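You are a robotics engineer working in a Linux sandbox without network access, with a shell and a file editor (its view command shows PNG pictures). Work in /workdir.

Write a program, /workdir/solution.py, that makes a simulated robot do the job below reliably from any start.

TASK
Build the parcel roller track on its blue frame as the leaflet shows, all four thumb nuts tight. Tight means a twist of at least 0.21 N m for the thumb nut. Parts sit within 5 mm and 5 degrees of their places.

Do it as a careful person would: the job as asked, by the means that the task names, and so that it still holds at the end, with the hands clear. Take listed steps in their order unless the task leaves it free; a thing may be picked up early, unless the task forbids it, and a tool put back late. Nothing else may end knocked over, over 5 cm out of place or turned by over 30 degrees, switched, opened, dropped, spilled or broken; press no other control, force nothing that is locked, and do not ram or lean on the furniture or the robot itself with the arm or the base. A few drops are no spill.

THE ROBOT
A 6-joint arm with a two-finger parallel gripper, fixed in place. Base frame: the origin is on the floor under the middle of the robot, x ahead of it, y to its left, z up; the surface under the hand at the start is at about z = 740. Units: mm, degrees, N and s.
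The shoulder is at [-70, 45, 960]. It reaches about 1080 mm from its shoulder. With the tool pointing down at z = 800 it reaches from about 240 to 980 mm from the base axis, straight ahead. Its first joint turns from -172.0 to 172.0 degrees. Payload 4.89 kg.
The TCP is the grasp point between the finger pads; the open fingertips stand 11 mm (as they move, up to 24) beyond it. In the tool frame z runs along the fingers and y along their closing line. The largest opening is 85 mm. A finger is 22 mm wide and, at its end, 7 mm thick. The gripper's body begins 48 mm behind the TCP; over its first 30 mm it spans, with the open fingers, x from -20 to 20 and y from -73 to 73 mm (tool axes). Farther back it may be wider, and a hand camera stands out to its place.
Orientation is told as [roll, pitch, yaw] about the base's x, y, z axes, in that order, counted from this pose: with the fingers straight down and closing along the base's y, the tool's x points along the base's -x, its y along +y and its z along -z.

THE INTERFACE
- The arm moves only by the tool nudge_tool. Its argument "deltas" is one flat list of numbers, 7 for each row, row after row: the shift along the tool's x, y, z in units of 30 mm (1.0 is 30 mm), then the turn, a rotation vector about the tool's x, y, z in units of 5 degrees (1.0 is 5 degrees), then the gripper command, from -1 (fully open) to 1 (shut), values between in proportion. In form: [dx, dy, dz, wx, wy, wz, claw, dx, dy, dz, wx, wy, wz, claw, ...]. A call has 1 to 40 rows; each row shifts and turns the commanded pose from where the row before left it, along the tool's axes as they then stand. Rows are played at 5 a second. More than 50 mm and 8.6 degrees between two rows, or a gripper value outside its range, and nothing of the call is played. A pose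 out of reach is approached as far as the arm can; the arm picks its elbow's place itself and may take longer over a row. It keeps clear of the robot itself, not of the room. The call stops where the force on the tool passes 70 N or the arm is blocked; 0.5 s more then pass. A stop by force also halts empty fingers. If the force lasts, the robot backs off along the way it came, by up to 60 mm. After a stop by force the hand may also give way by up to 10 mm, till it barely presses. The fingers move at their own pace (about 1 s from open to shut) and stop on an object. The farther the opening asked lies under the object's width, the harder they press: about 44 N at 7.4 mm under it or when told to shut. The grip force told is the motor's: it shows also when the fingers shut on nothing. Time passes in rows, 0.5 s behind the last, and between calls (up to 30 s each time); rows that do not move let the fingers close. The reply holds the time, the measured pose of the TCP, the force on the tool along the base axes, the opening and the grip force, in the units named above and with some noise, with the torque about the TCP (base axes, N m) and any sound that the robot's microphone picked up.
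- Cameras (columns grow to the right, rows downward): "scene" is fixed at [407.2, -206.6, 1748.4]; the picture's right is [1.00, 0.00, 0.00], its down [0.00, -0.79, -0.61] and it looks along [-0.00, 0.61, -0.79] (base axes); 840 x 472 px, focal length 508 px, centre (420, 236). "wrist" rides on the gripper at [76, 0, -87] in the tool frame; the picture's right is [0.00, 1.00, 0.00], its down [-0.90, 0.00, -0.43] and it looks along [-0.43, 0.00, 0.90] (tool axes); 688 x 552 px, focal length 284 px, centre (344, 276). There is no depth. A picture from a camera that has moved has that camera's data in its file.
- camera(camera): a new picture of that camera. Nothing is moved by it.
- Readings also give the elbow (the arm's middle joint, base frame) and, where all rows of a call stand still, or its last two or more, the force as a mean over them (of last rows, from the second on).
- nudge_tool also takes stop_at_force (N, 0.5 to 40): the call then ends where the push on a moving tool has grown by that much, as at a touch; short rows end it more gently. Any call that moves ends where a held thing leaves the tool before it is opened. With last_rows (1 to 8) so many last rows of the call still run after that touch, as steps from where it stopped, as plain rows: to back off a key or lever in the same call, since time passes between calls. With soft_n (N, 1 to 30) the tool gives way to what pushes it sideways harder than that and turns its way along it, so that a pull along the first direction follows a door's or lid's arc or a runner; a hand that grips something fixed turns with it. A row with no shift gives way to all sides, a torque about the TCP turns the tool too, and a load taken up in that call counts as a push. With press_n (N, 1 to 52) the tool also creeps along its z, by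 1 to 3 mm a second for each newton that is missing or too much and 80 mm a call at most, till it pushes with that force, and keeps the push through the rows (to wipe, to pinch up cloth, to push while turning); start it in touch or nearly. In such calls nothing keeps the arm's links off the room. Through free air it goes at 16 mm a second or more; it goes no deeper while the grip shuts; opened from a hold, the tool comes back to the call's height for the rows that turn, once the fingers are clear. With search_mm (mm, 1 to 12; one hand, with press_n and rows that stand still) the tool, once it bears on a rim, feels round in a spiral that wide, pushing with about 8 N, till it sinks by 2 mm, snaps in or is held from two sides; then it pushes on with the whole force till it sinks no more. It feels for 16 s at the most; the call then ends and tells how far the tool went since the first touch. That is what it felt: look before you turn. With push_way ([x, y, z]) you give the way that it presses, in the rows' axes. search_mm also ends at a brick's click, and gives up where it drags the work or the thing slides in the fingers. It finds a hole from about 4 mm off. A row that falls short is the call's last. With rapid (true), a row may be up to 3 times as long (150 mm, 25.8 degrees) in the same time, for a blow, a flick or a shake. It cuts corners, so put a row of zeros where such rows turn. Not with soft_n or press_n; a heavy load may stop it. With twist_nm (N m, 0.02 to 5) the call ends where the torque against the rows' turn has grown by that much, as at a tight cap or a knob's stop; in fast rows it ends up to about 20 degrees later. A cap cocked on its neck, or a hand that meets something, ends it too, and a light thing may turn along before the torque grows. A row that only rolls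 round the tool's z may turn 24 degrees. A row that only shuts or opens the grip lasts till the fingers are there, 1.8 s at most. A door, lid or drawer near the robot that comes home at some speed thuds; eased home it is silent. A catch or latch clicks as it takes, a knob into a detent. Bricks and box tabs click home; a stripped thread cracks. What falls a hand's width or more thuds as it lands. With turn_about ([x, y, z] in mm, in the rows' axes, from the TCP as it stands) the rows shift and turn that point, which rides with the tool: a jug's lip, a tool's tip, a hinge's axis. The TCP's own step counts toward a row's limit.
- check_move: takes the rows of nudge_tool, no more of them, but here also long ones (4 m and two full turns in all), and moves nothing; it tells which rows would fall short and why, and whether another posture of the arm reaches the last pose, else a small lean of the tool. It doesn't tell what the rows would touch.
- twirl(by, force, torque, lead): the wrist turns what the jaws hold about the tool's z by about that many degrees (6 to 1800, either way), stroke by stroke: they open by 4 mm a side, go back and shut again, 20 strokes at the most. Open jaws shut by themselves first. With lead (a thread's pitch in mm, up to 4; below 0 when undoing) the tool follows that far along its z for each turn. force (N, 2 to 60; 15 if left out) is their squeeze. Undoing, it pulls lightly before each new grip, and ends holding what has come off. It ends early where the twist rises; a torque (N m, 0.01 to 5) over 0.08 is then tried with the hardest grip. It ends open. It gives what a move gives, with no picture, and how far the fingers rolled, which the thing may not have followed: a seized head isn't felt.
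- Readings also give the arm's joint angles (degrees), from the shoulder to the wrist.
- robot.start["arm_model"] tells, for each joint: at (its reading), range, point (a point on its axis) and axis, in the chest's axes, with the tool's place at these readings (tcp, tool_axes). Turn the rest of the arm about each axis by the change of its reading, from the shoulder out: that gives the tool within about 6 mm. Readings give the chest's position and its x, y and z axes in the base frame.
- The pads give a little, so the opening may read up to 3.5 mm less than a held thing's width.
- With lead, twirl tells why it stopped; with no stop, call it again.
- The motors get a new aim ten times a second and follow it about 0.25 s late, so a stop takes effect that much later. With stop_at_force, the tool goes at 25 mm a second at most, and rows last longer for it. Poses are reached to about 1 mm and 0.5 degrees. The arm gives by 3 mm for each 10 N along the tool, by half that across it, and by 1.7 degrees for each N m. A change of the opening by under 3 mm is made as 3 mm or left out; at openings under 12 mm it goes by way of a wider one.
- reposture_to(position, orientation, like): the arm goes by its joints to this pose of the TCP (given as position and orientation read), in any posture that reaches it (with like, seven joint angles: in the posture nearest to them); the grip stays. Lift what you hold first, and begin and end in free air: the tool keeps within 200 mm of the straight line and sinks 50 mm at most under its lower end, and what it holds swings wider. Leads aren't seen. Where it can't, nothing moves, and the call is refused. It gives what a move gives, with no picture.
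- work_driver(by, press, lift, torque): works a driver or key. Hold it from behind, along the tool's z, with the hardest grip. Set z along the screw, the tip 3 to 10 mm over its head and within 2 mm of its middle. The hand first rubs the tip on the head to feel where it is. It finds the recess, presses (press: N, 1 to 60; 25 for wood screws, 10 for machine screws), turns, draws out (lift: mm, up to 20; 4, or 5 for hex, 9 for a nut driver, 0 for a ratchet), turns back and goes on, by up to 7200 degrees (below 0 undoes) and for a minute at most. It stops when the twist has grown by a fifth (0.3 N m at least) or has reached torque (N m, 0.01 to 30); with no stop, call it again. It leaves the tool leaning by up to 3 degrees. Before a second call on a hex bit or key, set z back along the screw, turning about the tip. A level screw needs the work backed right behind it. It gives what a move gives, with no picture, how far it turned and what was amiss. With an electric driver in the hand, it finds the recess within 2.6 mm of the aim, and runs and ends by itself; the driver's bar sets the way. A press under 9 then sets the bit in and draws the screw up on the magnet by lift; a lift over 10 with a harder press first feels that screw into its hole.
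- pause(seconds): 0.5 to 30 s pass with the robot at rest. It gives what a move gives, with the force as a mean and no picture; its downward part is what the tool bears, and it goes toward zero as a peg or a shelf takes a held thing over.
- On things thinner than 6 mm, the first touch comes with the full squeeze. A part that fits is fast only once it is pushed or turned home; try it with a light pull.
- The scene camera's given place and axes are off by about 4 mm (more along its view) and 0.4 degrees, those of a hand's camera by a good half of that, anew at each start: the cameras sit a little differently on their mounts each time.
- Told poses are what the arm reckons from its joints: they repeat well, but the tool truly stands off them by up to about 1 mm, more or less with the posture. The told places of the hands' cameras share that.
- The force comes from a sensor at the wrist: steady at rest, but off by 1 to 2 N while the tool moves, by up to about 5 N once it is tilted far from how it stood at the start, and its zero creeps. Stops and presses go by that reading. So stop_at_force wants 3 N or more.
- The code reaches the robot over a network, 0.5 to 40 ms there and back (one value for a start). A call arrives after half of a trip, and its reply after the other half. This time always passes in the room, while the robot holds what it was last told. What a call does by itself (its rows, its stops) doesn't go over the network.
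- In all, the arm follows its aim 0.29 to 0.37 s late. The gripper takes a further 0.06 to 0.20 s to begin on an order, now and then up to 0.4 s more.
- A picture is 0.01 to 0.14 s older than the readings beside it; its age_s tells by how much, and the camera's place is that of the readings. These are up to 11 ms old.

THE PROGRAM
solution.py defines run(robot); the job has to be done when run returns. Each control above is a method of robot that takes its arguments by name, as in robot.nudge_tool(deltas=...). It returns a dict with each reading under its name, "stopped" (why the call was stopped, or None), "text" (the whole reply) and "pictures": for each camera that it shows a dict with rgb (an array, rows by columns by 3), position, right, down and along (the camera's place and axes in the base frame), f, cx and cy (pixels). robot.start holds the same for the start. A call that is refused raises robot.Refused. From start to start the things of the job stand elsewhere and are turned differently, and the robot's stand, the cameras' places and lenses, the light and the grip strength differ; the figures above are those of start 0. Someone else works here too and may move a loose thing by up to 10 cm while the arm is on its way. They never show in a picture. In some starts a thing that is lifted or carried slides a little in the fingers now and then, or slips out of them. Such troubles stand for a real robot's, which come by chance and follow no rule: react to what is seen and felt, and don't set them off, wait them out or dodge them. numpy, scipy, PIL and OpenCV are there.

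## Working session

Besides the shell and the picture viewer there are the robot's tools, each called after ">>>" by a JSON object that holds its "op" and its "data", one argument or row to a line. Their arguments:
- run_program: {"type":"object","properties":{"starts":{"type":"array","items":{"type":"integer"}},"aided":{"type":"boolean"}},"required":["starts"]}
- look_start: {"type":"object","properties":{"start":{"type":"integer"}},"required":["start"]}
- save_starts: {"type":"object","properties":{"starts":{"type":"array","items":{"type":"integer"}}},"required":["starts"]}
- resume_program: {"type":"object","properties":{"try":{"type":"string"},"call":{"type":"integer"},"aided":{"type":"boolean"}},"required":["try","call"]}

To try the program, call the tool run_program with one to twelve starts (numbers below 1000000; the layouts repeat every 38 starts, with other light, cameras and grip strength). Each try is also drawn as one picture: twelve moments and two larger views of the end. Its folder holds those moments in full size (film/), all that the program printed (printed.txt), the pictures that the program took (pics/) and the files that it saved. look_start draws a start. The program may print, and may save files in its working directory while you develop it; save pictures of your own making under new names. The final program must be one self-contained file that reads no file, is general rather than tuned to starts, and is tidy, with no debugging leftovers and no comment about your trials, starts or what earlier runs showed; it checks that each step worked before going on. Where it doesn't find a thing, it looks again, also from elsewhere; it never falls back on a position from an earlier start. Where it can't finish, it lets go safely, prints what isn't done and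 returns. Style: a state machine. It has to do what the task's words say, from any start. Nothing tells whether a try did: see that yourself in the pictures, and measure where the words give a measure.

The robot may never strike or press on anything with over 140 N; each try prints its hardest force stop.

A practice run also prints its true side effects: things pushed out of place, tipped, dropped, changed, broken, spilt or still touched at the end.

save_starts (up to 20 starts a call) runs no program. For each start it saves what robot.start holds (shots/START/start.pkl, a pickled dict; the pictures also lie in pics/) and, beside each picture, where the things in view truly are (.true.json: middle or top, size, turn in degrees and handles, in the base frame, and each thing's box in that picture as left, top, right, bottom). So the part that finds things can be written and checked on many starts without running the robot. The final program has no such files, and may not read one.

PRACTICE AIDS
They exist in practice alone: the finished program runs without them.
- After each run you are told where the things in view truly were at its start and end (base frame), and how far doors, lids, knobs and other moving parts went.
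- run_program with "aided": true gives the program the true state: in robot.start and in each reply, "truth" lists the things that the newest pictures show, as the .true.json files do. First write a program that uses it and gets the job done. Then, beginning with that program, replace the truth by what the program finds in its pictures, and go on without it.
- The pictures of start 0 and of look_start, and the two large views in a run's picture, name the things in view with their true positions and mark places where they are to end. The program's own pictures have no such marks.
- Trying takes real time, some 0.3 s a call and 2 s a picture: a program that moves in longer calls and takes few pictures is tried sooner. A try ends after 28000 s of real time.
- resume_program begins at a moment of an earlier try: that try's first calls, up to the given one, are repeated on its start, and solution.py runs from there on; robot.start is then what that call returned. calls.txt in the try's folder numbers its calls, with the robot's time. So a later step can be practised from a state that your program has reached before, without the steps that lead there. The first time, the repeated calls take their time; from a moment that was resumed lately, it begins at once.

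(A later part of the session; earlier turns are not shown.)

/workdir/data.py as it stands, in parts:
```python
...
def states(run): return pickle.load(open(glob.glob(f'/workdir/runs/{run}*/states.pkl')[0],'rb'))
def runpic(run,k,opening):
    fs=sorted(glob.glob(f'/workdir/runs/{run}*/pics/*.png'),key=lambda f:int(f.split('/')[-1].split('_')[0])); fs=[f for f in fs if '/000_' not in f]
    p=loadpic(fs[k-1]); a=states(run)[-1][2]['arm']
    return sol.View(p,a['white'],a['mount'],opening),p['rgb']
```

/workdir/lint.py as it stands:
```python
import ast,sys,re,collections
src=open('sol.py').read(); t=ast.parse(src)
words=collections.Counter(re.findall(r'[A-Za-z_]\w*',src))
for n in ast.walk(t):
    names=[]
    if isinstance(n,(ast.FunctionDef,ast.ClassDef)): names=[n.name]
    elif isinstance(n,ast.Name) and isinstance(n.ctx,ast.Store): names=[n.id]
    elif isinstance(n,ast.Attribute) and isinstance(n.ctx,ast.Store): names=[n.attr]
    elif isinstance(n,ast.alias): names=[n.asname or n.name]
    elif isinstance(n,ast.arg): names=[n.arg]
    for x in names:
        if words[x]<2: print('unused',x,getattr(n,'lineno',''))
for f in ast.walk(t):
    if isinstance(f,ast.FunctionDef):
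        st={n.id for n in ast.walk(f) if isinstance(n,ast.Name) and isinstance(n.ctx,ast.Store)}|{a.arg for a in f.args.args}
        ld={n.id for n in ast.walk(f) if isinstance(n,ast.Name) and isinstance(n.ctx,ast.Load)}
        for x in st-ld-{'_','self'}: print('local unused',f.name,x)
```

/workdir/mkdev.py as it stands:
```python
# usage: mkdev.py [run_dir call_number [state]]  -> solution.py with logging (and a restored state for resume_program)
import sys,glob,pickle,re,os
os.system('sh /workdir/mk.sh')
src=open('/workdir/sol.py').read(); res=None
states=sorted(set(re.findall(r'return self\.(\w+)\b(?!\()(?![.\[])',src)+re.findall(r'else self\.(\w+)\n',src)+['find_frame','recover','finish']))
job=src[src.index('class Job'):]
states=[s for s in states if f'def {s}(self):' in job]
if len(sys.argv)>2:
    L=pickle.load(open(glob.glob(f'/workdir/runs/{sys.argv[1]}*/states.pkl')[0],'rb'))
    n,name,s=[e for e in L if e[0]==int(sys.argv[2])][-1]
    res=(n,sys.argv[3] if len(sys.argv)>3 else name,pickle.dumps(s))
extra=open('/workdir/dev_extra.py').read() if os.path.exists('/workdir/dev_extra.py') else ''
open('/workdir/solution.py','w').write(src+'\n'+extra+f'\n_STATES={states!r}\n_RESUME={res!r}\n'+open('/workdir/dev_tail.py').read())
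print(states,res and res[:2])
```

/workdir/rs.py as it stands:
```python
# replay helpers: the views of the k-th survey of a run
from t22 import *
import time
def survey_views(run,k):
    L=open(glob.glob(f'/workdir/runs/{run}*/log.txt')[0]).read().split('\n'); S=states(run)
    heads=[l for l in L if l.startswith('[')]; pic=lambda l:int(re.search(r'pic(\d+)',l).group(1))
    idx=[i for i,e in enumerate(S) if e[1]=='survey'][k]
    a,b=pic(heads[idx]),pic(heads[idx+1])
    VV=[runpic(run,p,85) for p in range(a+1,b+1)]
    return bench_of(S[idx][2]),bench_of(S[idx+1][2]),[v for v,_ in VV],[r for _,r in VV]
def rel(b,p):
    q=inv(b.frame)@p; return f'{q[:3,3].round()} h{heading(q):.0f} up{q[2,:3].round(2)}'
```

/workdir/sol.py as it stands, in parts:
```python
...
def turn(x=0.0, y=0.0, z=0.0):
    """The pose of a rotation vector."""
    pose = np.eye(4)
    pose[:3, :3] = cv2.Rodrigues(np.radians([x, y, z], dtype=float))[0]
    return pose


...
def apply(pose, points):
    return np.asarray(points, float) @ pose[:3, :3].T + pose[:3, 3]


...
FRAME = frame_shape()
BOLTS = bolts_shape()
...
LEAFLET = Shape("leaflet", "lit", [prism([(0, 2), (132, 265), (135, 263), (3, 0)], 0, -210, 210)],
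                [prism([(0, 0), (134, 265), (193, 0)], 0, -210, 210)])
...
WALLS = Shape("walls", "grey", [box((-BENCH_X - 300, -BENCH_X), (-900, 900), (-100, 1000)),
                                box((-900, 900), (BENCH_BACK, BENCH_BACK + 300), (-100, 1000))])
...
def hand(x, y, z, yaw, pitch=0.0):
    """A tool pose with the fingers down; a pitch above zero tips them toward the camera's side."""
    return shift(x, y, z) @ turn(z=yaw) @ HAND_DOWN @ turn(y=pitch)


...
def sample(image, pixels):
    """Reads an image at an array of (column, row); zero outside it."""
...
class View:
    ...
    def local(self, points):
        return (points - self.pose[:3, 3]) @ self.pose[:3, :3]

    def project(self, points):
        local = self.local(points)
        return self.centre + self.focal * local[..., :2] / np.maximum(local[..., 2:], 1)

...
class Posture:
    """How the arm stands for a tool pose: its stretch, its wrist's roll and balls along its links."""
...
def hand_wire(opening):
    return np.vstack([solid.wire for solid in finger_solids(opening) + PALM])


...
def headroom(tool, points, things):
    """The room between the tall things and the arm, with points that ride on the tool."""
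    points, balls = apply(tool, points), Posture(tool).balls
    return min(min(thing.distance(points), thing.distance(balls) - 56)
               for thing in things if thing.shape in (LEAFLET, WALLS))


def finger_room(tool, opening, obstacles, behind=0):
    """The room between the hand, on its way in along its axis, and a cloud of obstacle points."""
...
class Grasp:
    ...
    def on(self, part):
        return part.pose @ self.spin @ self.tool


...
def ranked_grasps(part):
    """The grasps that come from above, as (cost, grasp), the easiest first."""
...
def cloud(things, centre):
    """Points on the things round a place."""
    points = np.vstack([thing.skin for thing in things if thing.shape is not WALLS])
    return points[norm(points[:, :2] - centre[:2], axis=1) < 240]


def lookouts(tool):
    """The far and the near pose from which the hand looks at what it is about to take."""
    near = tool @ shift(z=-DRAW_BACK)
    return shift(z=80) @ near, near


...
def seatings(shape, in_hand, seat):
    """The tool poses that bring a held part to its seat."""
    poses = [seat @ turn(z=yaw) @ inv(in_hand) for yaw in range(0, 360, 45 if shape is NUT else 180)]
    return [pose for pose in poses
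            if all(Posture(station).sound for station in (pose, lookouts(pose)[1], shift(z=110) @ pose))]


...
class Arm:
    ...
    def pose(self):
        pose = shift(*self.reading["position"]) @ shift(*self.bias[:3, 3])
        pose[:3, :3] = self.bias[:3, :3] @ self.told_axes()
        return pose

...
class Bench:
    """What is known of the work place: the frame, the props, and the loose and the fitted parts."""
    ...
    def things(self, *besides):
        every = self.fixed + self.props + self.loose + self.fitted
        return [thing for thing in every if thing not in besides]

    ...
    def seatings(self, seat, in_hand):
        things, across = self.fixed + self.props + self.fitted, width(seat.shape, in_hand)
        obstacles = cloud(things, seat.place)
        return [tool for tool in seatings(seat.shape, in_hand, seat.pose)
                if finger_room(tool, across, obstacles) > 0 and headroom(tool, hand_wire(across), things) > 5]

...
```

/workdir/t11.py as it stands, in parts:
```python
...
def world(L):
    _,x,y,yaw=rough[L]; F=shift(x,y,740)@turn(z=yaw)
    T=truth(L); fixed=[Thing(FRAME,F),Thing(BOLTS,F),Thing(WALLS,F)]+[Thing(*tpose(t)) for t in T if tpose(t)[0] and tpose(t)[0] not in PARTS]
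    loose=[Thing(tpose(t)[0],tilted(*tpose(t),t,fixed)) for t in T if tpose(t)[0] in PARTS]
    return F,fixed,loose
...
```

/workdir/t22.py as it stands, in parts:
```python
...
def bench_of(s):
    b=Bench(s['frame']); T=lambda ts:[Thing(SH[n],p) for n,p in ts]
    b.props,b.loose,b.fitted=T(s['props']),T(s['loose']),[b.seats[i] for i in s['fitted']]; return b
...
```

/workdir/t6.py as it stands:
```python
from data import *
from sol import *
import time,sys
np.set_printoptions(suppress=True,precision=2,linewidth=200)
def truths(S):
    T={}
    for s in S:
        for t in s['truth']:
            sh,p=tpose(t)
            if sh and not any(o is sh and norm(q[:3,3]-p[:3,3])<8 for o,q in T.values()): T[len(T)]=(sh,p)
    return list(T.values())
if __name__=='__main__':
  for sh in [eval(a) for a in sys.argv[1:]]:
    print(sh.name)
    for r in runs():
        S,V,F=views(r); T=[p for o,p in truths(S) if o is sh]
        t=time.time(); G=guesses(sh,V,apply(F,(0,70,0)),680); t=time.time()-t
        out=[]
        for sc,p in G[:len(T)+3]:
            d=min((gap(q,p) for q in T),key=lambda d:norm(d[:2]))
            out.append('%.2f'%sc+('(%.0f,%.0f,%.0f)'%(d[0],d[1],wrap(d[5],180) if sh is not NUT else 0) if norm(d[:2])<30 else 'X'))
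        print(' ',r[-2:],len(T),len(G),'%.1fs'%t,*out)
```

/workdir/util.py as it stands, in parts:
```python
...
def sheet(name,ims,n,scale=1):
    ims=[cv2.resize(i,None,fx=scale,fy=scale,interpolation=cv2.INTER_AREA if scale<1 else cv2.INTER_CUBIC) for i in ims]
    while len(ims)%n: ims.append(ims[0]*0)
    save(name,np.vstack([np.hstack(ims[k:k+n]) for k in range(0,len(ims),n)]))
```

```bash
cd /workdir; cat > t31.py <<'EOF'
from t11 import *
for L in (1,2,23):
    F,fixed,loose=world(L); b=Bench(F); b.props=[t for t in fixed if t.shape not in (FRAME,BOLTS,WALLS)]; b.fitted=b.seats[:-1]
    now=F@hand(0,0,200,90); print(L,F[:2,3].round(),[apply(inv(F),t.place).round() for t in b.props if t.shape is LEAFLET])
    for k,s in enumerate(b.stopovers):
        th=b.things(); ob=cloud(th,s.place)
        for c,g in ranked_grasps(s):
            t=g.on(s); P=Posture(t)
            if g.opening!=30 or abs(P.roll)>100: continue
            se=[b.seats[-1].pose@turn(z=y)@g.tool for y in (0,180)]
            if min(-x[2,2] for x in se)<0.3: continue
            f=lambda t:(lambda P:f'[{int(P.sound)} r{P.radius:.0f} sp{P.span:.0f} ro{P.roll:.0f} z{P.balls[1:,2].min()-740:.0f} h{headroom(t,hand_wire(30),th):.0f}]')(Posture(t))
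            print(' ',k,f'tilt{np.degrees(np.arccos(-t[2,2])):.0f} fr {finger_room(t,30,ob,60):.1f}',f(t),f(lookouts(t)[1]),'seat',*[f(x)+f'{finger_room(x,8,ob):.0f}' for x in se],len(b.seatings(b.seats[-1],inv(g.tool))))
EOF
python3 t31.py
```

```text
1 [544. 214.] [array([ 42., 202.,   0.])]
  0 tilt24 fr 12.0 [1 r595 sp510 ro-6 z329 h155] [1 r613 sp542 ro-6 z371 h158] seat [0 r215 sp185 ro-9 z83 h222]-5 [0 r742 sp691 ro178 z173 h-44]-5 0
  0 tilt30 fr 12.0 [1 r622 sp540 ro-6 z315 h128] [1 r645 sp574 ro-5 z355 h125] seat [0 r228 sp169 ro-10 z115 h222]2 [0 r728 sp669 ro177 z201 h-19]2 0
  0 tilt38 fr 12.0 [1 r655 sp578 ro-5 z292 h87] [1 r684 sp615 ro-5 z329 h78] seat [0 r250 sp161 ro-11 z157 h220]10 [0 r706 sp638 ro176 z235 h16]10 0
  0 tilt43 fr 12.0 [1 r675 sp601 ro-4 z276 h63] [1 r706 sp640 ro-4 z310 h50] seat [0 r266 sp165 ro-11 z182 h219]12 [0 r689 sp617 ro176 z254 h35]12 0
  0 tilt48 fr 12.0 [1 r693 sp622 ro-4 z258 h38] [1 r727 sp663 ro-4 z288 h22] seat [1 r284 sp175 ro-11 z206 h217]12 [0 r671 sp595 ro176 z272 h48]12 0
  1 tilt24 fr 12.0 [1 r359 sp251 ro-11 z289 h213] [1 r341 sp248 ro-11 z331 h249] seat [1 r742 sp691 ro-2 z173 h-44]-5 [0 r215 sp185 ro171 z83 h222]-5 0
  1 tilt30 fr 12.0 [1 r332 sp222 ro-11 z266 h216] [1 r310 sp210 ro-12 z306 h254] seat [1 r728 sp669 ro-3 z201 h-19]2 [0 r228 sp169 ro170 z115 h222]2 0
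  1 tilt38 fr 12.0 [1 r299 sp188 ro-11 z232 h219] [0 r272 sp164 ro-13 z269 h261] seat [1 r706 sp638 ro-4 z235 h16]10 [0 r250 sp161 ro169 z157 h220]10 1
  1 tilt43 fr 12.0 [0 r280 sp172 ro-11 z209 h221] [0 r250 sp138 ro-13 z243 h264] seat [1 r689 sp617 ro-4 z254 h40]12 [0 r266 sp165 ro169 z182 h219]12 1
  1 tilt48 fr 12.0 [0 r263 sp162 ro-11 z185 h222] [0 r230 sp118 ro-13 z216 h267] seat [1 r671 sp595 ro-4 z272 h64]12 [0 r284 sp175 ro169 z206 h217]12 1
2 [490. 172.] []
  0 tilt24 fr 12.0 [1 r549 sp465 ro-13 z329 h305] [1 r568 sp498 ro-13 z371 h286] seat [0 r163 sp128 ro-31 z95 h500]-5 [0 r697 sp644 ro175 z173 h157]-5 0
  0 tilt30 fr 12.0 [1 r576 sp495 ro-12 z315 h278] [1 r599 sp530 ro-11 z355 h255] seat [0 r177 sp105 ro-31 z126 h498]2 [0 r683 sp623 ro174 z201 h171]2 0
  0 tilt38 fr 12.0 [1 r610 sp533 ro-10 z292 h244] [1 r638 sp570 ro-10 z329 h216] seat [0 r200 sp92 ro-30 z166 h494]10 [0 r660 sp592 ro173 z235 h194]10 0
  0 tilt43 fr 12.0 [1 r629 sp555 ro-9 z276 h225] [1 r661 sp594 ro-9 z310 h193] seat [0 r216 sp97 ro-29 z190 h492]12 [0 r644 sp571 ro172 z254 h210]12 0
  0 tilt48 fr 12.0 [1 r647 sp576 ro-8 z258 h207] [1 r682 sp617 ro-8 z288 h172] seat [0 r234 sp112 ro-28 z213 h490]12 [0 r626 sp549 ro171 z272 h228]12 0
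  1 tilt24 fr 12.0 [1 r311 sp201 ro-24 z292 h481] [1 r292 sp202 ro-26 z335 h500] seat [1 r697 sp644 ro-5 z173 h157]-5 [0 r163 sp128 ro149 z95 h500]-5 0
  1 tilt30 fr 12.0 [0 r284 sp169 ro-25 z270 h484] [0 r261 sp162 ro-28 z311 h507] seat [1 r683 sp623 ro-6 z201 h171]2 [0 r177 sp105 ro149 z126 h498]2 1
  1 tilt38 fr 12.0 [0 r250 sp129 ro-27 z238 h488] [0 r222 sp107 ro-31 z276 h516] seat [1 r660 sp592 ro-7 z235 h194]10 [0 r200 sp92 ro150 z166 h494]10 1
  1 tilt43 fr 12.0 [0 r231 sp108 ro-28 z216 h490] [0 r199 sp73 ro-34 z253 h522] seat [1 r644 sp571 ro-8 z254 h210]12 [0 r216 sp97 ro151 z190 h492]12 1
  1 tilt48 fr 12.0 [0 r213 sp93 ro-29 z193 h493] [0 r178 sp38 ro-38 z230 h527] seat [1 r626 sp549 ro-9 z272 h228]12 [0 r234 sp112 ro152 z213 h486]12 1
23 [370. 616.] []
  0 tilt24 fr 12.0 [1 r775 sp688 ro-6 z329 h305] [1 r794 sp717 ro-6 z371 h286] seat [0 r390 sp352 ro-6 z83 h500]-5 [0 r923 sp873 ro178 z173 h157]-5 0
  0 tilt30 fr 12.0 [1 r802 sp719 ro-6 z315 h278] [1 r825 sp751 ro-6 z355 h255] seat [0 r404 sp346 ro-7 z115 h498]2 [0 r909 sp852 ro177 z201 h171]2 0
  0 tilt38 fr 12.0 [1 r836 sp758 ro-5 z292 h244] [1 r864 sp793 ro-5 z329 h216] seat [1 r426 sp348 ro-8 z157 h494]10 [0 r886 sp820 ro176 z235 h194]10 1
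  0 tilt43 fr 12.0 [1 r855 sp781 ro-5 z276 h225] [0 r887 sp818 ro-4 z310 h193] seat [1 r443 sp355 ro-8 z182 h492]12 [0 r870 sp798 ro176 z254 h210]12 1
  0 tilt48 fr 12.0 [0 r873 sp803 ro-4 z258 h207] [0 r907 sp842 ro-4 z288 h172] seat [1 r461 sp366 ro-9 z206 h490]12 [0 r852 sp776 ro175 z272 h228]12 1
  1 tilt24 fr 12.0 [1 r537 sp434 ro-9 z289 h481] [1 r519 sp424 ro-9 z331 h500] seat [0 r923 sp873 ro-2 z173 h157]-5 [0 r390 sp352 ro174 z83 h500]-5 0
  1 tilt30 fr 12.0 [1 r510 sp408 ro-9 z266 h484] [1 r487 sp391 ro-10 z306 h507] seat [0 r909 sp852 ro-3 z201 h171]2 [0 r404 sp346 ro173 z115 h498]2 0
  1 tilt38 fr 12.0 [1 r477 sp378 ro-9 z232 h488] [1 r448 sp352 ro-10 z268 h516] seat [0 r886 sp820 ro-4 z235 h194]10 [0 r426 sp348 ro172 z157 h494]10 0
  1 tilt43 fr 12.0 [1 r457 sp363 ro-9 z208 h490] [1 r426 sp331 ro-9 z242 h522] seat [1 r870 sp798 ro-4 z254 h210]12 [0 r443 sp355 ro172 z182 h492]12 0
  1 tilt48 fr 12.0 [1 r439 sp353 ro-8 z184 h493] [1 r405 sp315 ro-9 z215 h527] seat [1 r852 sp776 ro-5 z272 h228]12 [0 r461 sp366 ro171 z206 h486]12 0
```

```bash
cd /workdir; rm -f dev_extra.py; python3 mkdev.py; python3 lint.py; python3 t11.py > t11_after2.txt; diff t11_after.txt t11_after2.txt
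```

```text
['approach', 'calibrate', 'carry', 'check', 'choose', 'drag', 'find_frame', 'finish', 'lift', 'park', 'recover', 'set_in', 'start_thread', 'survey', 'take', 'tighten'] None
47c47
<      steel roller [-302.  206.] cost 9.4 True off 12 tilt 27 room 12.0 swing 69
---
>      steel roller [-302.  206.] cost 6.6 True off 0 tilt 25 room 12.0 swing 67
```

>>> {"op": "run_program", "data": {
  "starts": [228,229,230,231,232,233,234,235,236,237]
}}

```text
start 228: the program ran to its end; ended at 1252 s after 409 calls; force stops 0; side effects: none; picture: runs/045_start228/film.png
truly, at the start (base frame, mm): steel roller middle [241.0, 912.0, 754.0], turned -146.0 degrees; steel roller middle [34.0, 635.0, 763.0], turned 56.0 degrees; steel roller middle [260.0, 378.0, 754.0], turned -136.0 degrees; brake roller middle [141.0, 793.0, 763.0], turned 56.0 degrees; steel roller middle [61.0, 674.0, 763.0], turned 56.0 degrees; steel roller middle [114.0, 754.0, 763.0], turned 56.0 degrees; brake roller middle [7.0, 595.0, 763.0], turned 56.0 degrees; guide bar middle [495.0, 315.0, 750.0], turned 48.0 degrees; guide bar middle [516.0, 257.0, 750.0], turned 48.0 degrees; end stop middle [699.0, 293.0, 790.0], turned -62.0 degrees; thumb nut middle [381.0, 365.0, 749.0], turned 93.0 degrees; thumb nut middle [784.0, 240.0, 749.0], turned -128.0 degrees; thumb nut middle [425.0, 414.0, 749.0], turned 143.0 degrees; thumb nut middle [546.0, 117.0, 749.0], turned -139.0 degrees; roller cradle middle [87.0, 714.0, 754.0], turned 56.0 degrees
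truly, at the end (base frame, mm): steel roller middle [429.0, 405.0, 775.0], turned 135.0 degrees; steel roller middle [266.0, 568.0, 775.0], turned -45.0 degrees; steel roller middle [299.0, 535.0, 775.0], turned -45.0 degrees; brake roller middle [462.0, 373.0, 775.0], turned -45.0 degrees; steel roller middle [332.0, 503.0, 775.0], turned -45.0 degrees; steel roller middle [397.0, 438.0, 775.0], turned -45.0 degrees; brake roller middle [364.0, 471.0, 775.0], turned -45.0 degrees; guide bar middle [302.0, 407.0, 795.0], turned 135.0 degrees; guide bar middle [427.0, 533.0, 795.0], turned 135.0 degrees; end stop middle [487.0, 347.0, 794.0], turned -45.0 degrees; thumb nut middle [383.0, 327.0, 814.0], turned 86.0 degrees; thumb nut middle [221.0, 489.0, 814.0], turned -52.0 degrees; thumb nut middle [508.0, 451.0, 814.0], turned 131.0 degrees; thumb nut middle [345.0, 614.0, 814.0], turned 178.0 degrees; leaflet middle [611.0, 677.0, 873.0], turned -40.0 degrees; slotted block middle [699.0, 293.0, 755.0], turned -62.0 degrees
take: the fingers closed to 0 mm on the thumb nut
The track is built and its four thumb nuts are tight.
END sim 1252s real 1412s cpu 85 calls 409 pics 121

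start 229: the program ran to its end; ended at 1221 s after 364 calls; force stops 0; side effects: none; picture: runs/045_start229/film.png
truly, at the start (base frame, mm): steel roller middle [674.0, 550.0, 763.0], turned 0.0 degrees; steel roller middle [434.0, 550.0, 763.0], turned 0.0 degrees; steel roller middle [530.0, 550.0, 763.0], turned 0.0 degrees; brake roller middle [626.0, 550.0, 763.0], turned 0.0 degrees; steel roller middle [482.0, 550.0, 763.0], turned 0.0 degrees; steel roller middle [801.0, 578.0, 754.0], turned -19.0 degrees; brake roller middle [344.0, 480.0, 754.0], turned -180.0 degrees; guide bar middle [525.0, 29.0, 750.0], turned -1.0 degrees; guide bar middle [545.0, -249.0, 750.0], turned -176.0 degrees; end stop middle [508.0, -155.0, 790.0], turned -80.0 degrees; thumb nut middle [474.0, -22.0, 749.0], turned 102.0 degrees; thumb nut middle [374.0, 154.0, 749.0], turned -16.0 degrees; thumb nut middle [670.0, -43.0, 749.0], turned 158.0 degrees; thumb nut middle [397.0, -178.0, 749.0], turned -105.0 degrees
truly, at the end (base frame, mm): steel roller middle [540.0, 179.0, 775.0], turned -90.0 degrees; steel roller middle [540.0, 363.0, 775.0], turned -90.0 degrees; steel roller middle [540.0, 271.0, 775.0], turned -90.0 degrees; brake roller middle [540.0, 225.0, 775.0], turned 90.0 degrees; steel roller middle [540.0, 317.0, 775.0], turned -90.0 degrees; steel roller middle [540.0, 133.0, 775.0], turned -90.0 degrees; brake roller middle [540.0, 87.0, 775.0], turned 90.0 degrees; guide bar middle [452.0, 225.0, 795.0], turned 90.0 degrees; guide bar middle [628.0, 226.0, 795.0], turned -90.0 degrees; end stop middle [539.0, 51.0, 794.0], turned 90.0 degrees; thumb nut middle [452.0, 110.0, 814.0], turned 138.0 degrees; thumb nut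 middle [628.0, 340.0, 814.0], turned -45.0 degrees; thumb nut middle [452.0, 340.0, 814.0], turned -44.0 degrees; thumb nut middle [628.0, 110.0, 814.0], turned 49.0 degrees; leaflet middle [839.0, 151.0, 873.0], turned -96.0 degrees; roller cradle middle [530.0, 550.0, 754.0], turned 0.0 degrees
The track is built and its four thumb nuts are tight.
END sim 1221s real 1306s cpu 64 calls 364 pics 111

start 230: the program ran to its end; ended at 1193 s after 345 calls; force stops 0; side effects: none; picture: runs/045_start230/film.png
truly, at the start (base frame, mm): steel roller middle [796.0, 479.0, 754.0], turned 173.0 degrees; steel roller middle [494.0, 191.0, 754.0], turned -143.0 degrees; steel roller middle [478.0, 486.0, 763.0], turned 8.0 degrees; brake roller middle [573.0, 499.0, 763.0], turned 8.0 degrees; steel roller middle [431.0, 479.0, 763.0], turned 8.0 degrees; steel roller middle [526.0, 492.0, 763.0], turned 8.0 degrees; brake roller middle [336.0, 466.0, 763.0], turned 8.0 degrees; guide bar middle [483.0, -35.0, 750.0], turned -7.0 degrees; guide bar middle [510.0, -114.0, 750.0], turned -3.0 degrees; end stop middle [657.0, -229.0, 790.0], turned -114.0 degrees; thumb nut middle [490.0, -288.0, 749.0], turned -65.0 degrees; thumb nut middle [368.0, -187.0, 749.0], turned -175.0 degrees; thumb nut middle [417.0, -296.0, 749.0], turned -140.0 degrees; thumb nut middle [315.0, -196.0, 749.0], turned 43.0 degrees; roller cradle middle [478.0, 486.0, 754.0], turned 8.0 degrees; leaflet middle [809.0, 105.0, 873.0], turned -85.0 degrees
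truly, at the end (base frame, mm): steel roller middle [491.0, 83.0, 775.0], turned 90.0 degrees; steel roller middle [490.0, 267.0, 775.0], turned -90.0 degrees; steel roller middle [491.0, 221.0, 775.0], turned -90.0 degrees; brake roller middle [490.0, 175.0, 775.0], turned -90.0 degrees; steel roller middle [490.0, 313.0, 775.0], turned -90.0 degrees; steel roller middle [491.0, 129.0, 775.0], turned -90.0 degrees; brake roller middle [490.0, 37.0, 775.0], turned -90.0 degrees; guide bar middle [402.0, 175.0, 795.0], turned 90.0 degrees; guide bar middle [579.0, 175.0, 795.0], turned 90.0 degrees; end stop middle [490.0, 1.0, 794.0], turned -90.0 degrees; thumb nut middle [578.0, 60.0, 814.0], turned -1.0 degrees; thumb nut middle [402.0, 60.0, 814.0], turned -137.0 degrees; thumb nut middle [578.0, 290.0, 814.0], turned 44.0 degrees; thumb nut middle [402.0, 290.0, 814.0], turned -136.0 degrees; leaflet middle [809.0, 105.0, 873.0], turned -85.0 degrees; roller cradle middle [478.0, 486.0, 754.0], turned 8.0 degrees
The track is built and its four thumb nuts are tight.
END sim 1193s real 1265s cpu 56 calls 345 pics 102

start 231: the program ran to its end; ended at 1170 s after 334 calls; force stops 0; side effects: none; picture: runs/045_start231/film.png
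truly, at the start (base frame, mm): steel roller middle [294.0, 913.0, 754.0], turned 10.0 degrees; steel roller middle [55.0, 674.0, 763.0], turned 48.0 degrees; steel roller middle [119.0, 745.0, 763.0], turned 48.0 degrees; brake roller middle [420.0, 707.0, 754.0], turned -144.0 degrees; steel roller middle [192.0, 501.0, 754.0], turned -146.0 degrees; steel roller middle [151.0, 780.0, 763.0], turned 48.0 degrees; brake roller middle [23.0, 638.0, 763.0], turned 48.0 degrees; guide bar middle [531.0, 333.0, 750.0], turned -137.0 degrees; guide bar middle [597.0, 311.0, 750.0], turned 38.0 degrees; end stop middle [686.0, 261.0, 790.0], turned -23.0 degrees; thumb nut middle [407.0, 315.0, 749.0], turned 0.0 degrees; thumb nut middle [329.0, 379.0, 749.0], turned -73.0 degrees; thumb nut middle [559.0, 140.0, 749.0], turned 130.0 degrees; thumb nut middle [697.0, 85.0, 749.0], turned 62.0 degrees; slotted block middle [686.0, 261.0, 755.0], turned -23.0 degrees
truly, at the end (base frame, mm): steel roller middle [464.0, 440.0, 775.0], turned -45.0 degrees; steel roller middle [302.0, 603.0, 775.0], turned -45.0 degrees; steel roller middle [335.0, 571.0, 775.0], turned -45.0 degrees; brake roller middle [496.0, 408.0, 775.0], turned 135.0 degrees; steel roller middle [433.0, 473.0, 775.0], turned 135.0 degrees; steel roller middle [367.0, 538.0, 775.0], turned -45.0 degrees; brake roller middle [400.0, 506.0, 775.0], turned -45.0 degrees; guide bar middle [337.0, 443.0, 795.0], turned -45.0 degrees; guide bar middle [462.0, 568.0, 795.0], turned 135.0 degrees; end stop middle [523.0, 383.0, 794.0], turned 135.0 degrees; thumb nut middle [419.0, 362.0, 814.0], turned -1.0 degrees; thumb nut middle [256.0, 525.0, 814.0], turned -44.0 degrees; thumb nut middle [543.0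, 486.0, 814.0], turned 179.0 degrees; thumb nut middle [380.0, 649.0, 814.0], turned 43.0 degrees; leaflet middle [650.0, 719.0, 873.0], turned -38.0 degrees; roller cradle middle [119.0, 745.0, 754.0], turned 48.0 degrees
The track is built and its four thumb nuts are tight.
END sim 1170s real 1236s cpu 63 calls 334 pics 101

start 232: the program ran to its end; ended at 1219 s after 383 calls; force stops 0; side effects: none; picture: runs/045_start232/film.png
truly, at the start (base frame, mm): steel roller middle [788.0, 454.0, 757.0], turned 93.0 degrees; steel roller middle [476.0, 549.0, 763.0], turned -8.0 degrees; steel roller middle [570.0, 535.0, 763.0], turned -8.0 degrees; brake roller middle [597.0, 130.0, 754.0], turned 21.0 degrees; steel roller middle [523.0, 542.0, 763.0], turned -8.0 degrees; steel roller middle [618.0, 528.0, 763.0], turned -8.0 degrees; brake roller middle [428.0, 556.0, 763.0], turned -8.0 degrees; guide bar middle [585.0, -90.0, 750.0], turned 5.0 degrees; guide bar middle [582.0, -142.0, 750.0], turned 0.0 degrees; end stop middle [655.0, -219.0, 790.0], turned -105.0 degrees; thumb nut middle [507.0, -255.0, 749.0], turned 173.0 degrees; thumb nut middle [584.0, -304.0, 749.0], turned 133.0 degrees; thumb nut middle [841.0, -150.0, 749.0], turned -7.0 degrees; thumb nut middle [784.0, -309.0, 749.0], turned -63.0 degrees; slotted block middle [655.0, -219.0, 755.0], turned -105.0 degrees
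truly, at the end (base frame, mm): steel roller middle [590.0, 267.0, 775.0], turned 90.0 degrees; steel roller middle [591.0, 314.0, 775.0], turned -90.0 degrees; steel roller middle [591.0, 129.0, 775.0], turned -90.0 degrees; brake roller middle [590.0, 175.0, 775.0], turned -90.0 degrees; steel roller middle [591.0, 222.0, 775.0], turned -90.0 degrees; steel roller middle [590.0, 83.0, 775.0], turned -90.0 degrees; brake roller middle [590.0, 38.0, 775.0], turned -90.0 degrees; guide bar middle [678.0, 176.0, 795.0], turned 90.0 degrees; guide bar middle [502.0, 176.0, 795.0], turned 90.0 degrees; end stop middle [589.0, 1.0, 794.0], turned 90.0 degrees; thumb nut middle [678.0, 60.0, 814.0], turned -128.0 degrees; thumb nut middle [502.0, 60.0, 814.0], turned -177.0 degrees; thumb nut middle [502.0, 290.0, 814.0], turned 134.0 degrees; thumb nut middle [678.0, 290.0, 814.0], turned -48.0 degrees; leaflet middle [906.0, 201.0, 873.0], turned -86.0 degrees; roller cradle middle [570.0, 535.0, 754.0], turned -8.0 degrees
set_in: the thumb nut sits askew in the fingers
The track is built and its four thumb nuts are tight.
END sim 1219s real 1238s cpu 53 calls 383 pics 119

start 233: the program ran to its end; ended at 1196 s after 361 calls; force stops 0; side effects: none; picture: runs/045_start233/film.png
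truly, at the start (base frame, mm): steel roller middle [857.0, -311.0, 754.0], turned 150.0 degrees; steel roller middle [561.0, -48.0, 763.0], turned -36.0 degrees; steel roller middle [639.0, -104.0, 763.0], turned -36.0 degrees; brake roller middle [717.0, -160.0, 763.0], turned -36.0 degrees; steel roller middle [409.0, -312.0, 754.0], turned 146.0 degrees; steel roller middle [678.0, -132.0, 763.0], turned -36.0 degrees; brake roller middle [522.0, -20.0, 763.0], turned -36.0 degrees; guide bar middle [233.0, -507.0, 750.0], turned -53.0 degrees; guide bar middle [191.0, -556.0, 750.0], turned -45.0 degrees; end stop middle [88.0, -607.0, 790.0], turned -137.0 degrees; thumb nut middle [165.0, -682.0, 749.0], turned 127.0 degrees; thumb nut middle [238.0, -704.0, 749.0], turned 156.0 degrees; thumb nut middle [-3.0, -645.0, 749.0], turned -177.0 degrees; thumb nut middle [256.0, -297.0, 749.0], turned 170.0 degrees; roller cradle middle [639.0, -104.0, 754.0], turned -36.0 degrees
truly, at the end (base frame, mm): steel roller middle [367.0, -398.0, 775.0], turned 45.0 degrees; steel roller middle [497.0, -266.0, 775.0], turned -135.0 degrees; steel roller middle [464.0, -299.0, 775.0], turned -135.0 degrees; brake roller middle [399.0, -364.0, 775.0], turned -135.0 degrees; steel roller middle [334.0, -430.0, 775.0], turned 45.0 degrees; steel roller middle [432.0, -332.0, 775.0], turned -135.0 degrees; brake roller middle [303.0, -462.0, 775.0], turned -135.0 degrees; guide bar middle [337.0, -302.0, 795.0], turned 45.0 degrees; guide bar middle [461.0, -427.0, 795.0], turned 45.0 degrees; end stop middle [276.0, -488.0, 794.0], turned -135.0 degrees; thumb nut middle [543.0, -345.0, 814.0], turned -87.0 degrees; thumb nut middle [380.0, -508.0, 814.0], turned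 -93.0 degrees; thumb nut middle [256.0, -383.0, 814.0], turned -45.0 degrees; thumb nut middle [419.0, -221.0, 814.0], turned -131.0 degrees; leaflet middle [533.0, -648.0, 873.0], turned -138.0 degrees; roller cradle middle [639.0, -104.0, 754.0], turned -36.0 degrees
The track is built and its four thumb nuts are tight.
END sim 1196s real 1291s cpu 60 calls 361 pics 105

start 234: the program ran to its end; ended at 1332 s after 424 calls; force stops 0; side effects: none; picture: runs/045_start234/film.png
truly, at the start (base frame, mm): steel roller middle [279.0, 925.0, 754.0], turned 78.0 degrees; steel roller middle [84.0, 632.0, 763.0], turned 43.0 degrees; steel roller middle [154.0, 698.0, 763.0], turned 43.0 degrees; brake roller middle [432.0, 468.0, 754.0], turned -105.0 degrees; steel roller middle [119.0, 665.0, 763.0], turned 43.0 degrees; steel roller middle [188.0, 730.0, 763.0], turned 43.0 degrees; brake roller middle [49.0, 599.0, 763.0], turned 43.0 degrees; guide bar middle [567.0, 322.0, 750.0], turned 46.0 degrees; guide bar middle [598.0, 293.0, 750.0], turned 45.0 degrees; end stop middle [727.0, 301.0, 790.0], turned -37.0 degrees; thumb nut middle [364.0, 266.0, 749.0], turned 19.0 degrees; thumb nut middle [855.0, 301.0, 749.0], turned 4.0 degrees; thumb nut middle [263.0, 436.0, 749.0], turned 20.0 degrees; thumb nut middle [566.0, 162.0, 749.0], turned 57.0 degrees; roller cradle middle [154.0, 698.0, 754.0], turned 43.0 degrees
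truly, at the end (base frame, mm): steel roller middle [464.0, 441.0, 775.0], turned 135.0 degrees; steel roller middle [302.0, 604.0, 775.0], turned -45.0 degrees; steel roller middle [367.0, 539.0, 775.0], turned -45.0 degrees; brake roller middle [400.0, 506.0, 775.0], turned -45.0 degrees; steel roller middle [335.0, 571.0, 775.0], turned -45.0 degrees; steel roller middle [432.0, 473.0, 775.0], turned -45.0 degrees; brake roller middle [497.0, 408.0, 775.0], turned -45.0 degrees; guide bar middle [461.0, 568.0, 795.0], turned 135.0 degrees; guide bar middle [338.0, 444.0, 795.0], turned 135.0 degrees; end stop middle [523.0, 382.0, 794.0], turned -45.0 degrees; thumb nut middle [543.0, 486.0, 814.0], turned 44.0 degrees; thumb nut middle [380.0, 649.0, 814.0], turned -1.0 degrees; thumb nut middle [419.0, 362.0, 814.0], turned -2.0 degrees; thumb nut middle [256.0, 525.0, 814.0], turned -141.0 degrees; leaflet middle [665.0, 659.0, 873.0], turned -44.0 degrees; roller cradle middle [154.0, 698.0, 754.0], turned 43.0 degrees
approach: the brake roller isn't where it was
lift: stopped in row 8: the held thing left the tool; the commanded pose is now th
carry: stopped in row 11: the held thing left the tool; the commanded pose is now 
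The track is built and its four thumb nuts are tight.
END sim 1332s real 1379s cpu 72 calls 424 pics 139

start 235: the program ran to its end; ended at 1274 s after 378 calls; force stops 0; side effects: none; picture: runs/045_start235/film.png
truly, at the start (base frame, mm): steel roller middle [723.0, -361.0, 757.0], turned 17.0 degrees; steel roller middle [529.0, -108.0, 763.0], turned -55.0 degrees; steel roller middle [584.0, -187.0, 763.0], turned -55.0 degrees; brake roller middle [639.0, -265.0, 763.0], turned -55.0 degrees; steel roller middle [557.0, -148.0, 763.0], turned -55.0 degrees; steel roller middle [304.0, -245.0, 754.0], turned 163.0 degrees; brake roller middle [502.0, -69.0, 763.0], turned -55.0 degrees; guide bar middle [164.0, -598.0, 750.0], turned -30.0 degrees; guide bar middle [347.0, -448.0, 750.0], turned 39.0 degrees; end stop middle [201.0, -817.0, 790.0], turned -154.0 degrees; thumb nut middle [-89.0, -707.0, 749.0], turned -108.0 degrees; thumb nut middle [83.0, -784.0, 749.0], turned 158.0 degrees; thumb nut middle [216.0, -481.0, 749.0], turned 160.0 degrees; thumb nut middle [5.0, -745.0, 749.0], turned 35.0 degrees; leaflet middle [520.0, -667.0, 873.0], turned -128.0 degrees
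truly, at the end (base frame, mm): steel roller middle [264.0, -500.0, 775.0], turned 45.0 degrees; steel roller middle [427.0, -337.0, 775.0], turned -135.0 degrees; steel roller middle [297.0, -468.0, 775.0], turned -135.0 degrees; brake roller middle [232.0, -532.0, 775.0], turned -135.0 degrees; steel roller middle [361.0, -403.0, 775.0], turned -135.0 degrees; steel roller middle [394.0, -370.0, 775.0], turned -135.0 degrees; brake roller middle [330.0, -435.0, 775.0], turned 45.0 degrees; guide bar middle [391.0, -496.0, 795.0], turned -135.0 degrees; guide bar middle [266.0, -372.0, 795.0], turned -135.0 degrees; end stop middle [204.0, -558.0, 794.0], turned 45.0 degrees; thumb nut middle [185.0, -454.0, 814.0], turned 2.0 degrees; thumb nut middle [472.0, -416.0, 814.0], turned -134.0 degrees; thumb nut middle [310.0, -578.0, 814.0], turned 134.0 degrees; thumb nut middle [348.0, -291.0, 814.0], turned 45.0 degrees; leaflet middle [520.0, -667.0, 873.0], turned -128.0 degrees; roller cradle middle [584.0, -187.0, 754.0], turned -55.0 degrees
The track is built and its four thumb nuts are tight.
END sim 1274s real 1396s cpu 76 calls 378 pics 108

start 236: the program ran to its end; ended at 1273 s after 404 calls; force stops 0; side effects: none; picture: runs/045_start236/film.png
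truly, at the start (base frame, mm): steel roller middle [802.0, -379.0, 754.0], turned 121.0 degrees; steel roller middle [462.0, -91.0, 754.0], turned 138.0 degrees; steel roller middle [622.0, -198.0, 763.0], turned -45.0 degrees; brake roller middle [690.0, -266.0, 763.0], turned -45.0 degrees; steel roller middle [472.0, -379.0, 759.0], turned 110.0 degrees; steel roller middle [656.0, -232.0, 763.0], turned -45.0 degrees; brake roller middle [521.0, -97.0, 763.0], turned -45.0 degrees; guide bar middle [247.0, -591.0, 750.0], turned 127.0 degrees; guide bar middle [187.0, -633.0, 750.0], turned -45.0 degrees; end stop middle [167.0, -725.0, 790.0], turned -107.0 degrees; thumb nut middle [-17.0, -628.0, 749.0], turned 124.0 degrees; thumb nut middle [231.0, -817.0, 749.0], turned -169.0 degrees; thumb nut middle [53.0, -654.0, 749.0], turned 162.0 degrees; thumb nut middle [19.0, -539.0, 749.0], turned 98.0 degrees; roller cradle middle [622.0, -198.0, 754.0], turned -45.0 degrees
truly, at the end (base frame, mm): steel roller middle [498.0, -338.0, 775.0], turned 45.0 degrees; steel roller middle [335.0, -500.0, 775.0], turned 45.0 degrees; steel roller middle [464.0, -370.0, 775.0], turned -135.0 degrees; brake roller middle [400.0, -435.0, 775.0], turned -135.0 degrees; steel roller middle [367.0, -467.0, 775.0], turned 45.0 degrees; steel roller middle [433.0, -403.0, 775.0], turned -135.0 degrees; brake roller middle [303.0, -532.0, 775.0], turned -135.0 degrees; guide bar middle [337.0, -372.0, 795.0], turned 45.0 degrees; guide bar middle [462.0, -497.0, 795.0], turned -135.0 degrees; end stop middle [276.0, -557.0, 794.0], turned -135.0 degrees; thumb nut middle [256.0, -454.0, 814.0], turned -92.0 degrees; thumb nut middle [380.0, -578.0, 814.0], turned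 -44.0 degrees; thumb nut middle [543.0, -416.0, 814.0], turned -44.0 degrees; thumb nut middle [419.0, -291.0, 814.0], turned 91.0 degrees; leaflet middle [600.0, -677.0, 873.0], turned -124.0 degrees; roller cradle middle [622.0, -198.0, 754.0], turned -45.0 degrees
approach: the guide bar isn't where it was
The track is built and its four thumb nuts are tight.
END sim 1273s real 1366s cpu 78 calls 404 pics 121

start 237: the program ran to its end; ended at 1141 s after 345 calls; force stops 0; side effects: none; picture: runs/045_start237/film.png
truly, at the start (base frame, mm): steel roller middle [948.0, -253.0, 754.0], turned -25.0 degrees; steel roller middle [708.0, -26.0, 763.0], turned -51.0 degrees; steel roller middle [769.0, -100.0, 763.0], turned -51.0 degrees; brake roller middle [830.0, -173.0, 763.0], turned -51.0 degrees; steel roller middle [738.0, -63.0, 763.0], turned -51.0 degrees; steel roller middle [799.0, -136.0, 763.0], turned -51.0 degrees; brake roller middle [458.0, -216.0, 754.0], turned 108.0 degrees; guide bar middle [372.0, -514.0, 750.0], turned -49.0 degrees; guide bar middle [456.0, -696.0, 750.0], turned -37.0 degrees; end stop middle [285.0, -706.0, 790.0], turned -123.0 degrees; thumb nut middle [456.0, -419.0, 749.0], turned 79.0 degrees; thumb nut middle [352.0, -329.0, 749.0], turned -46.0 degrees; thumb nut middle [187.0, -468.0, 749.0], turned -103.0 degrees; thumb nut middle [314.0, -364.0, 749.0], turned 104.0 degrees
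truly, at the end (base frame, mm): steel roller middle [476.0, -430.0, 775.0], turned -135.0 degrees; steel roller middle [639.0, -267.0, 775.0], turned -135.0 degrees; steel roller middle [574.0, -332.0, 775.0], turned -135.0 degrees; brake roller middle [541.0, -364.0, 775.0], turned -135.0 degrees; steel roller middle [607.0, -300.0, 775.0], turned -135.0 degrees; steel roller middle [509.0, -397.0, 775.0], turned -135.0 degrees; brake roller middle [444.0, -461.0, 775.0], turned 45.0 degrees; guide bar middle [603.0, -427.0, 795.0], turned 45.0 degrees; guide bar middle [478.0, -302.0, 795.0], turned 45.0 degrees; end stop middle [418.0, -487.0, 794.0], turned -135.0 degrees; thumb nut middle [397.0, -383.0, 814.0], turned 43.0 degrees; thumb nut middle [560.0, -221.0, 814.0], turned 135.0 degrees; thumb nut middle [684.0, -345.0, 814.0], turned -134.0 degrees; thumb nut middle [522.0, -508.0, 814.0], turned 136.0 degrees; leaflet middle [738.0, -565.0, 873.0], turned -134.0 degrees; roller cradle middle [769.0, -100.0, 754.0], turned -51.0 degrees
The track is built and its four thumb nuts are tight.
END sim 1141s real 1232s cpu 52 calls 345 pics 102
```

```bash
cd /workdir; cp sol.py keep/sol_045.py; grep -B9 -A6 'closed to 0' runs/045_start228/log.txt | cut -c1-170; echo; grep -B6 -A3 'askew' runs/045_start232/log.txt | cut -c1-170; echo; grep -B3 -A6 "isn't where" runs/045_start23[46]/log.txt | cut -c1-170; ls runs/045_start228/pics | head -14
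```

```text
[4s #3 pic2 cpu4] calibrate  
[23s #15 pic8 cpu8] survey  
[42s #27 pic14 cpu32] choose  
[42s #27 pic14 cpu34] approach thumb nut [83.  3.  9.]
      follow thumb nut True [ 0.32  0.49  0.   -0.   -0.    0.37] agree 1.00/62
      follow thumb nut True [-0.3  -0.22  0.01 -0.    0.    0.57] agree 1.00/62
[72s #31 pic16 cpu34] take thumb nut [82.  4.  9.]
      #33 nudge_tool {'stop_at_force': 8} rows=10 z=767.8 F=[-0.2, 0.1, 0.6] T=[-0.02, -0.02, 0.03] w=39.6 
      feel touch=False left=-0.1 before [ 0.05  0.65 -0.16  0.05  0.04 -0.06] after [-0.34 -0.02  0.12  0.06  0.05 -0.07]
take: the fingers closed to 0 mm on the thumb nut
[78s #35 pic16 cpu34] recover thumb nut [82.  4.  9.]
[81s #37 pic16 cpu34] survey thumb nut [82.  4.  9.]
      review thumb nut [-0.  0. -0. -0. -0. -0.] agree 0.00 0.00/250
      fallen thumb nut [-3. 46.  9.] 46 up [ 0. -0.  1.] agree 0.91
[112s #59 pic27 cpu53] choose thumb nut [82.  4.  9.]
[112s #59 pic27 cpu54] approach thumb nut [-3. 46.  9.]

      #221 nudge_tool {'stop_at_force': 20} rows=8 z=803.3 F=[-1.0, -0.3, -0.4] T=[0.04, -0.12, -0.01] w=26.8 
      feel touch=False left=0.3 before [-0.24 -0.22 -0.4   0.12  0.27  0.06] after [-0.33  0.05 -0.3   0.12  0.27  0.06]
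      pic73 in hand True [-0.   -0.04  0.14  0.   -0.02 -0.  ] agree 0.97/40 w=26.8 F=[-1.2, -0.4, -0.3]
[344s #223 pic73 cpu44] carry thumb nut [479.  -6.  44.]
[350s #224 pic73 cpu44] set_in thumb nut [479.  -6.  44.]
      pic74 in hand True [-1.72 -0.    2.4  -0.   -0.57  0.  ] agree 0.93/40 w=26.8 F=[-0.5, -0.9, -0.7]
set_in: the thumb nut sits askew in the fingers
[350s #225 pic74 cpu44] recover thumb nut [-114.   88.  114.]
[350s #225 pic74 cpu44] lift thumb nut [-114.   88.  114.]
      #226 nudge_tool {'stop_at_force': 20} rows=8 z=906.5 F=[0.1, -0.7, -1.1] T=[0.1, 0.01, -0.01] w=26.8 

runs/045_start234/log.txt-[43s #27 pic14 cpu32] approach brake roller [50. -4. 15.]
runs/045_start234/log.txt-      follow brake roller True [-0.15 -0.05 -0.01  0.    0.    0.03] agree 0.99/154
runs/045_start234/log.txt-      follow brake roller False [ 0.  0.  0.  0.  0. -0.] agree 0.00/154
runs/045_start234/log.txt:approach: the brake roller isn't where it was
runs/045_start234/log.txt-[76s #31 pic16 cpu33] recover brake roller [50. -4. 15.]
runs/045_start234/log.txt-[77s #32 pic16 cpu33] survey brake roller [50. -4. 15.]
runs/045_start234/log.txt-      review brake roller [-0.   -0.74  0.    0.    0.    0.02] agree 0.00 0.00/584
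runs/045_start234/log.txt-[111s #54 pic27 cpu38] choose brake roller [50. -4. 15.]
runs/045_start234/log.txt-[111s #54 pic27 cpu38] approach brake roller [-20.   3.  15.]
runs/045_start234/log.txt-      follow brake roller True [-0.17  0.08 -0.02  0.    0.    0.03] agree 1.00/154
--
runs/045_start236/log.txt-[321s #203 pic65 cpu46] approach guide bar [219.   3.   9.]
runs/045_start236/log.txt-      follow guide bar True [-0.21 -0.75  0.03  0.   -0.    0.01] agree 0.94/312
runs/045_start236/log.txt-      follow guide bar False [-0.  0.  0.  0.  0. -0.] agree 0.00/214
runs/045_start236/log.txt:approach: the guide bar isn't where it was
runs/045_start236/log.txt-[327s #207 pic67 cpu46] recover guide bar [218.   3.   9.]
runs/045_start236/log.txt-[328s #208 pic67 cpu46] survey guide bar [218.   3.   9.]
runs/045_start236/log.txt-      review guide bar [-0.13  0.17 -0.   -0.   -0.   -0.08] agree 0.01 0.01/763
runs/045_start236/log.txt-[364s #230 pic78 cpu54] choose guide bar [218.   3.   9.]
runs/045_start236/log.txt-[364s #230 pic78 cpu54] approach guide bar [266.  88.  11.]
runs/045_start236/log.txt-      follow guide bar True [-0.06  0.15 -0.03 -0.   -0.01 -0.  ] agree 0.93/312
000_scene.json
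000_scene.png
000_wrist.json
000_wrist.png
002_scene.json
002_scene.png
003_wrist.json
003_wrist.png
005_wrist.json
005_wrist.png
007_wrist.json
007_wrist.png
010_wrist.json
010_wrist.png
```

```bash
cd /workdir; cat > t45.py <<'EOF'
from rs import *
ims=[]
for run in ('045_start228','045_start229','045_start233','045_start235','045_start237','045_start232'):
    S=states(run); b=bench_of([e for e in S if e[1]=='choose'][0][2]); lf=[t for t in b.props if t.shape is LEAFLET][0]
    best=None
    for p in range(2,15):
        try: v,r=runpic(run,p,85)
        except Exception as e: continue
        u,w=np.meshgrid(np.linspace(-210,210,700),np.linspace(1,0,490))
        P=apply(lf.pose,np.dstack([u,132*w,2+263*w]).reshape(-1,3)).reshape(490,700,3)
        px=v.project(P); ok=sample(v.clear,px)*(v.local(P)[...,2]>20); im=sample(np.float32(r),px)
        if best is None: best=[im*0,ok*0]
        wt=ok/norm(P-v.pose[:3,3],axis=2)**2*1e5; m=wt>best[1]; best[0][m]=im[m]; best[1][m]=wt[m]
    ims.append(np.uint8(np.clip(best[0]*1.3,0,255)))
sheet('s.png',ims,3)
EOF
python3 t45.py
```

```text
(no output)
```

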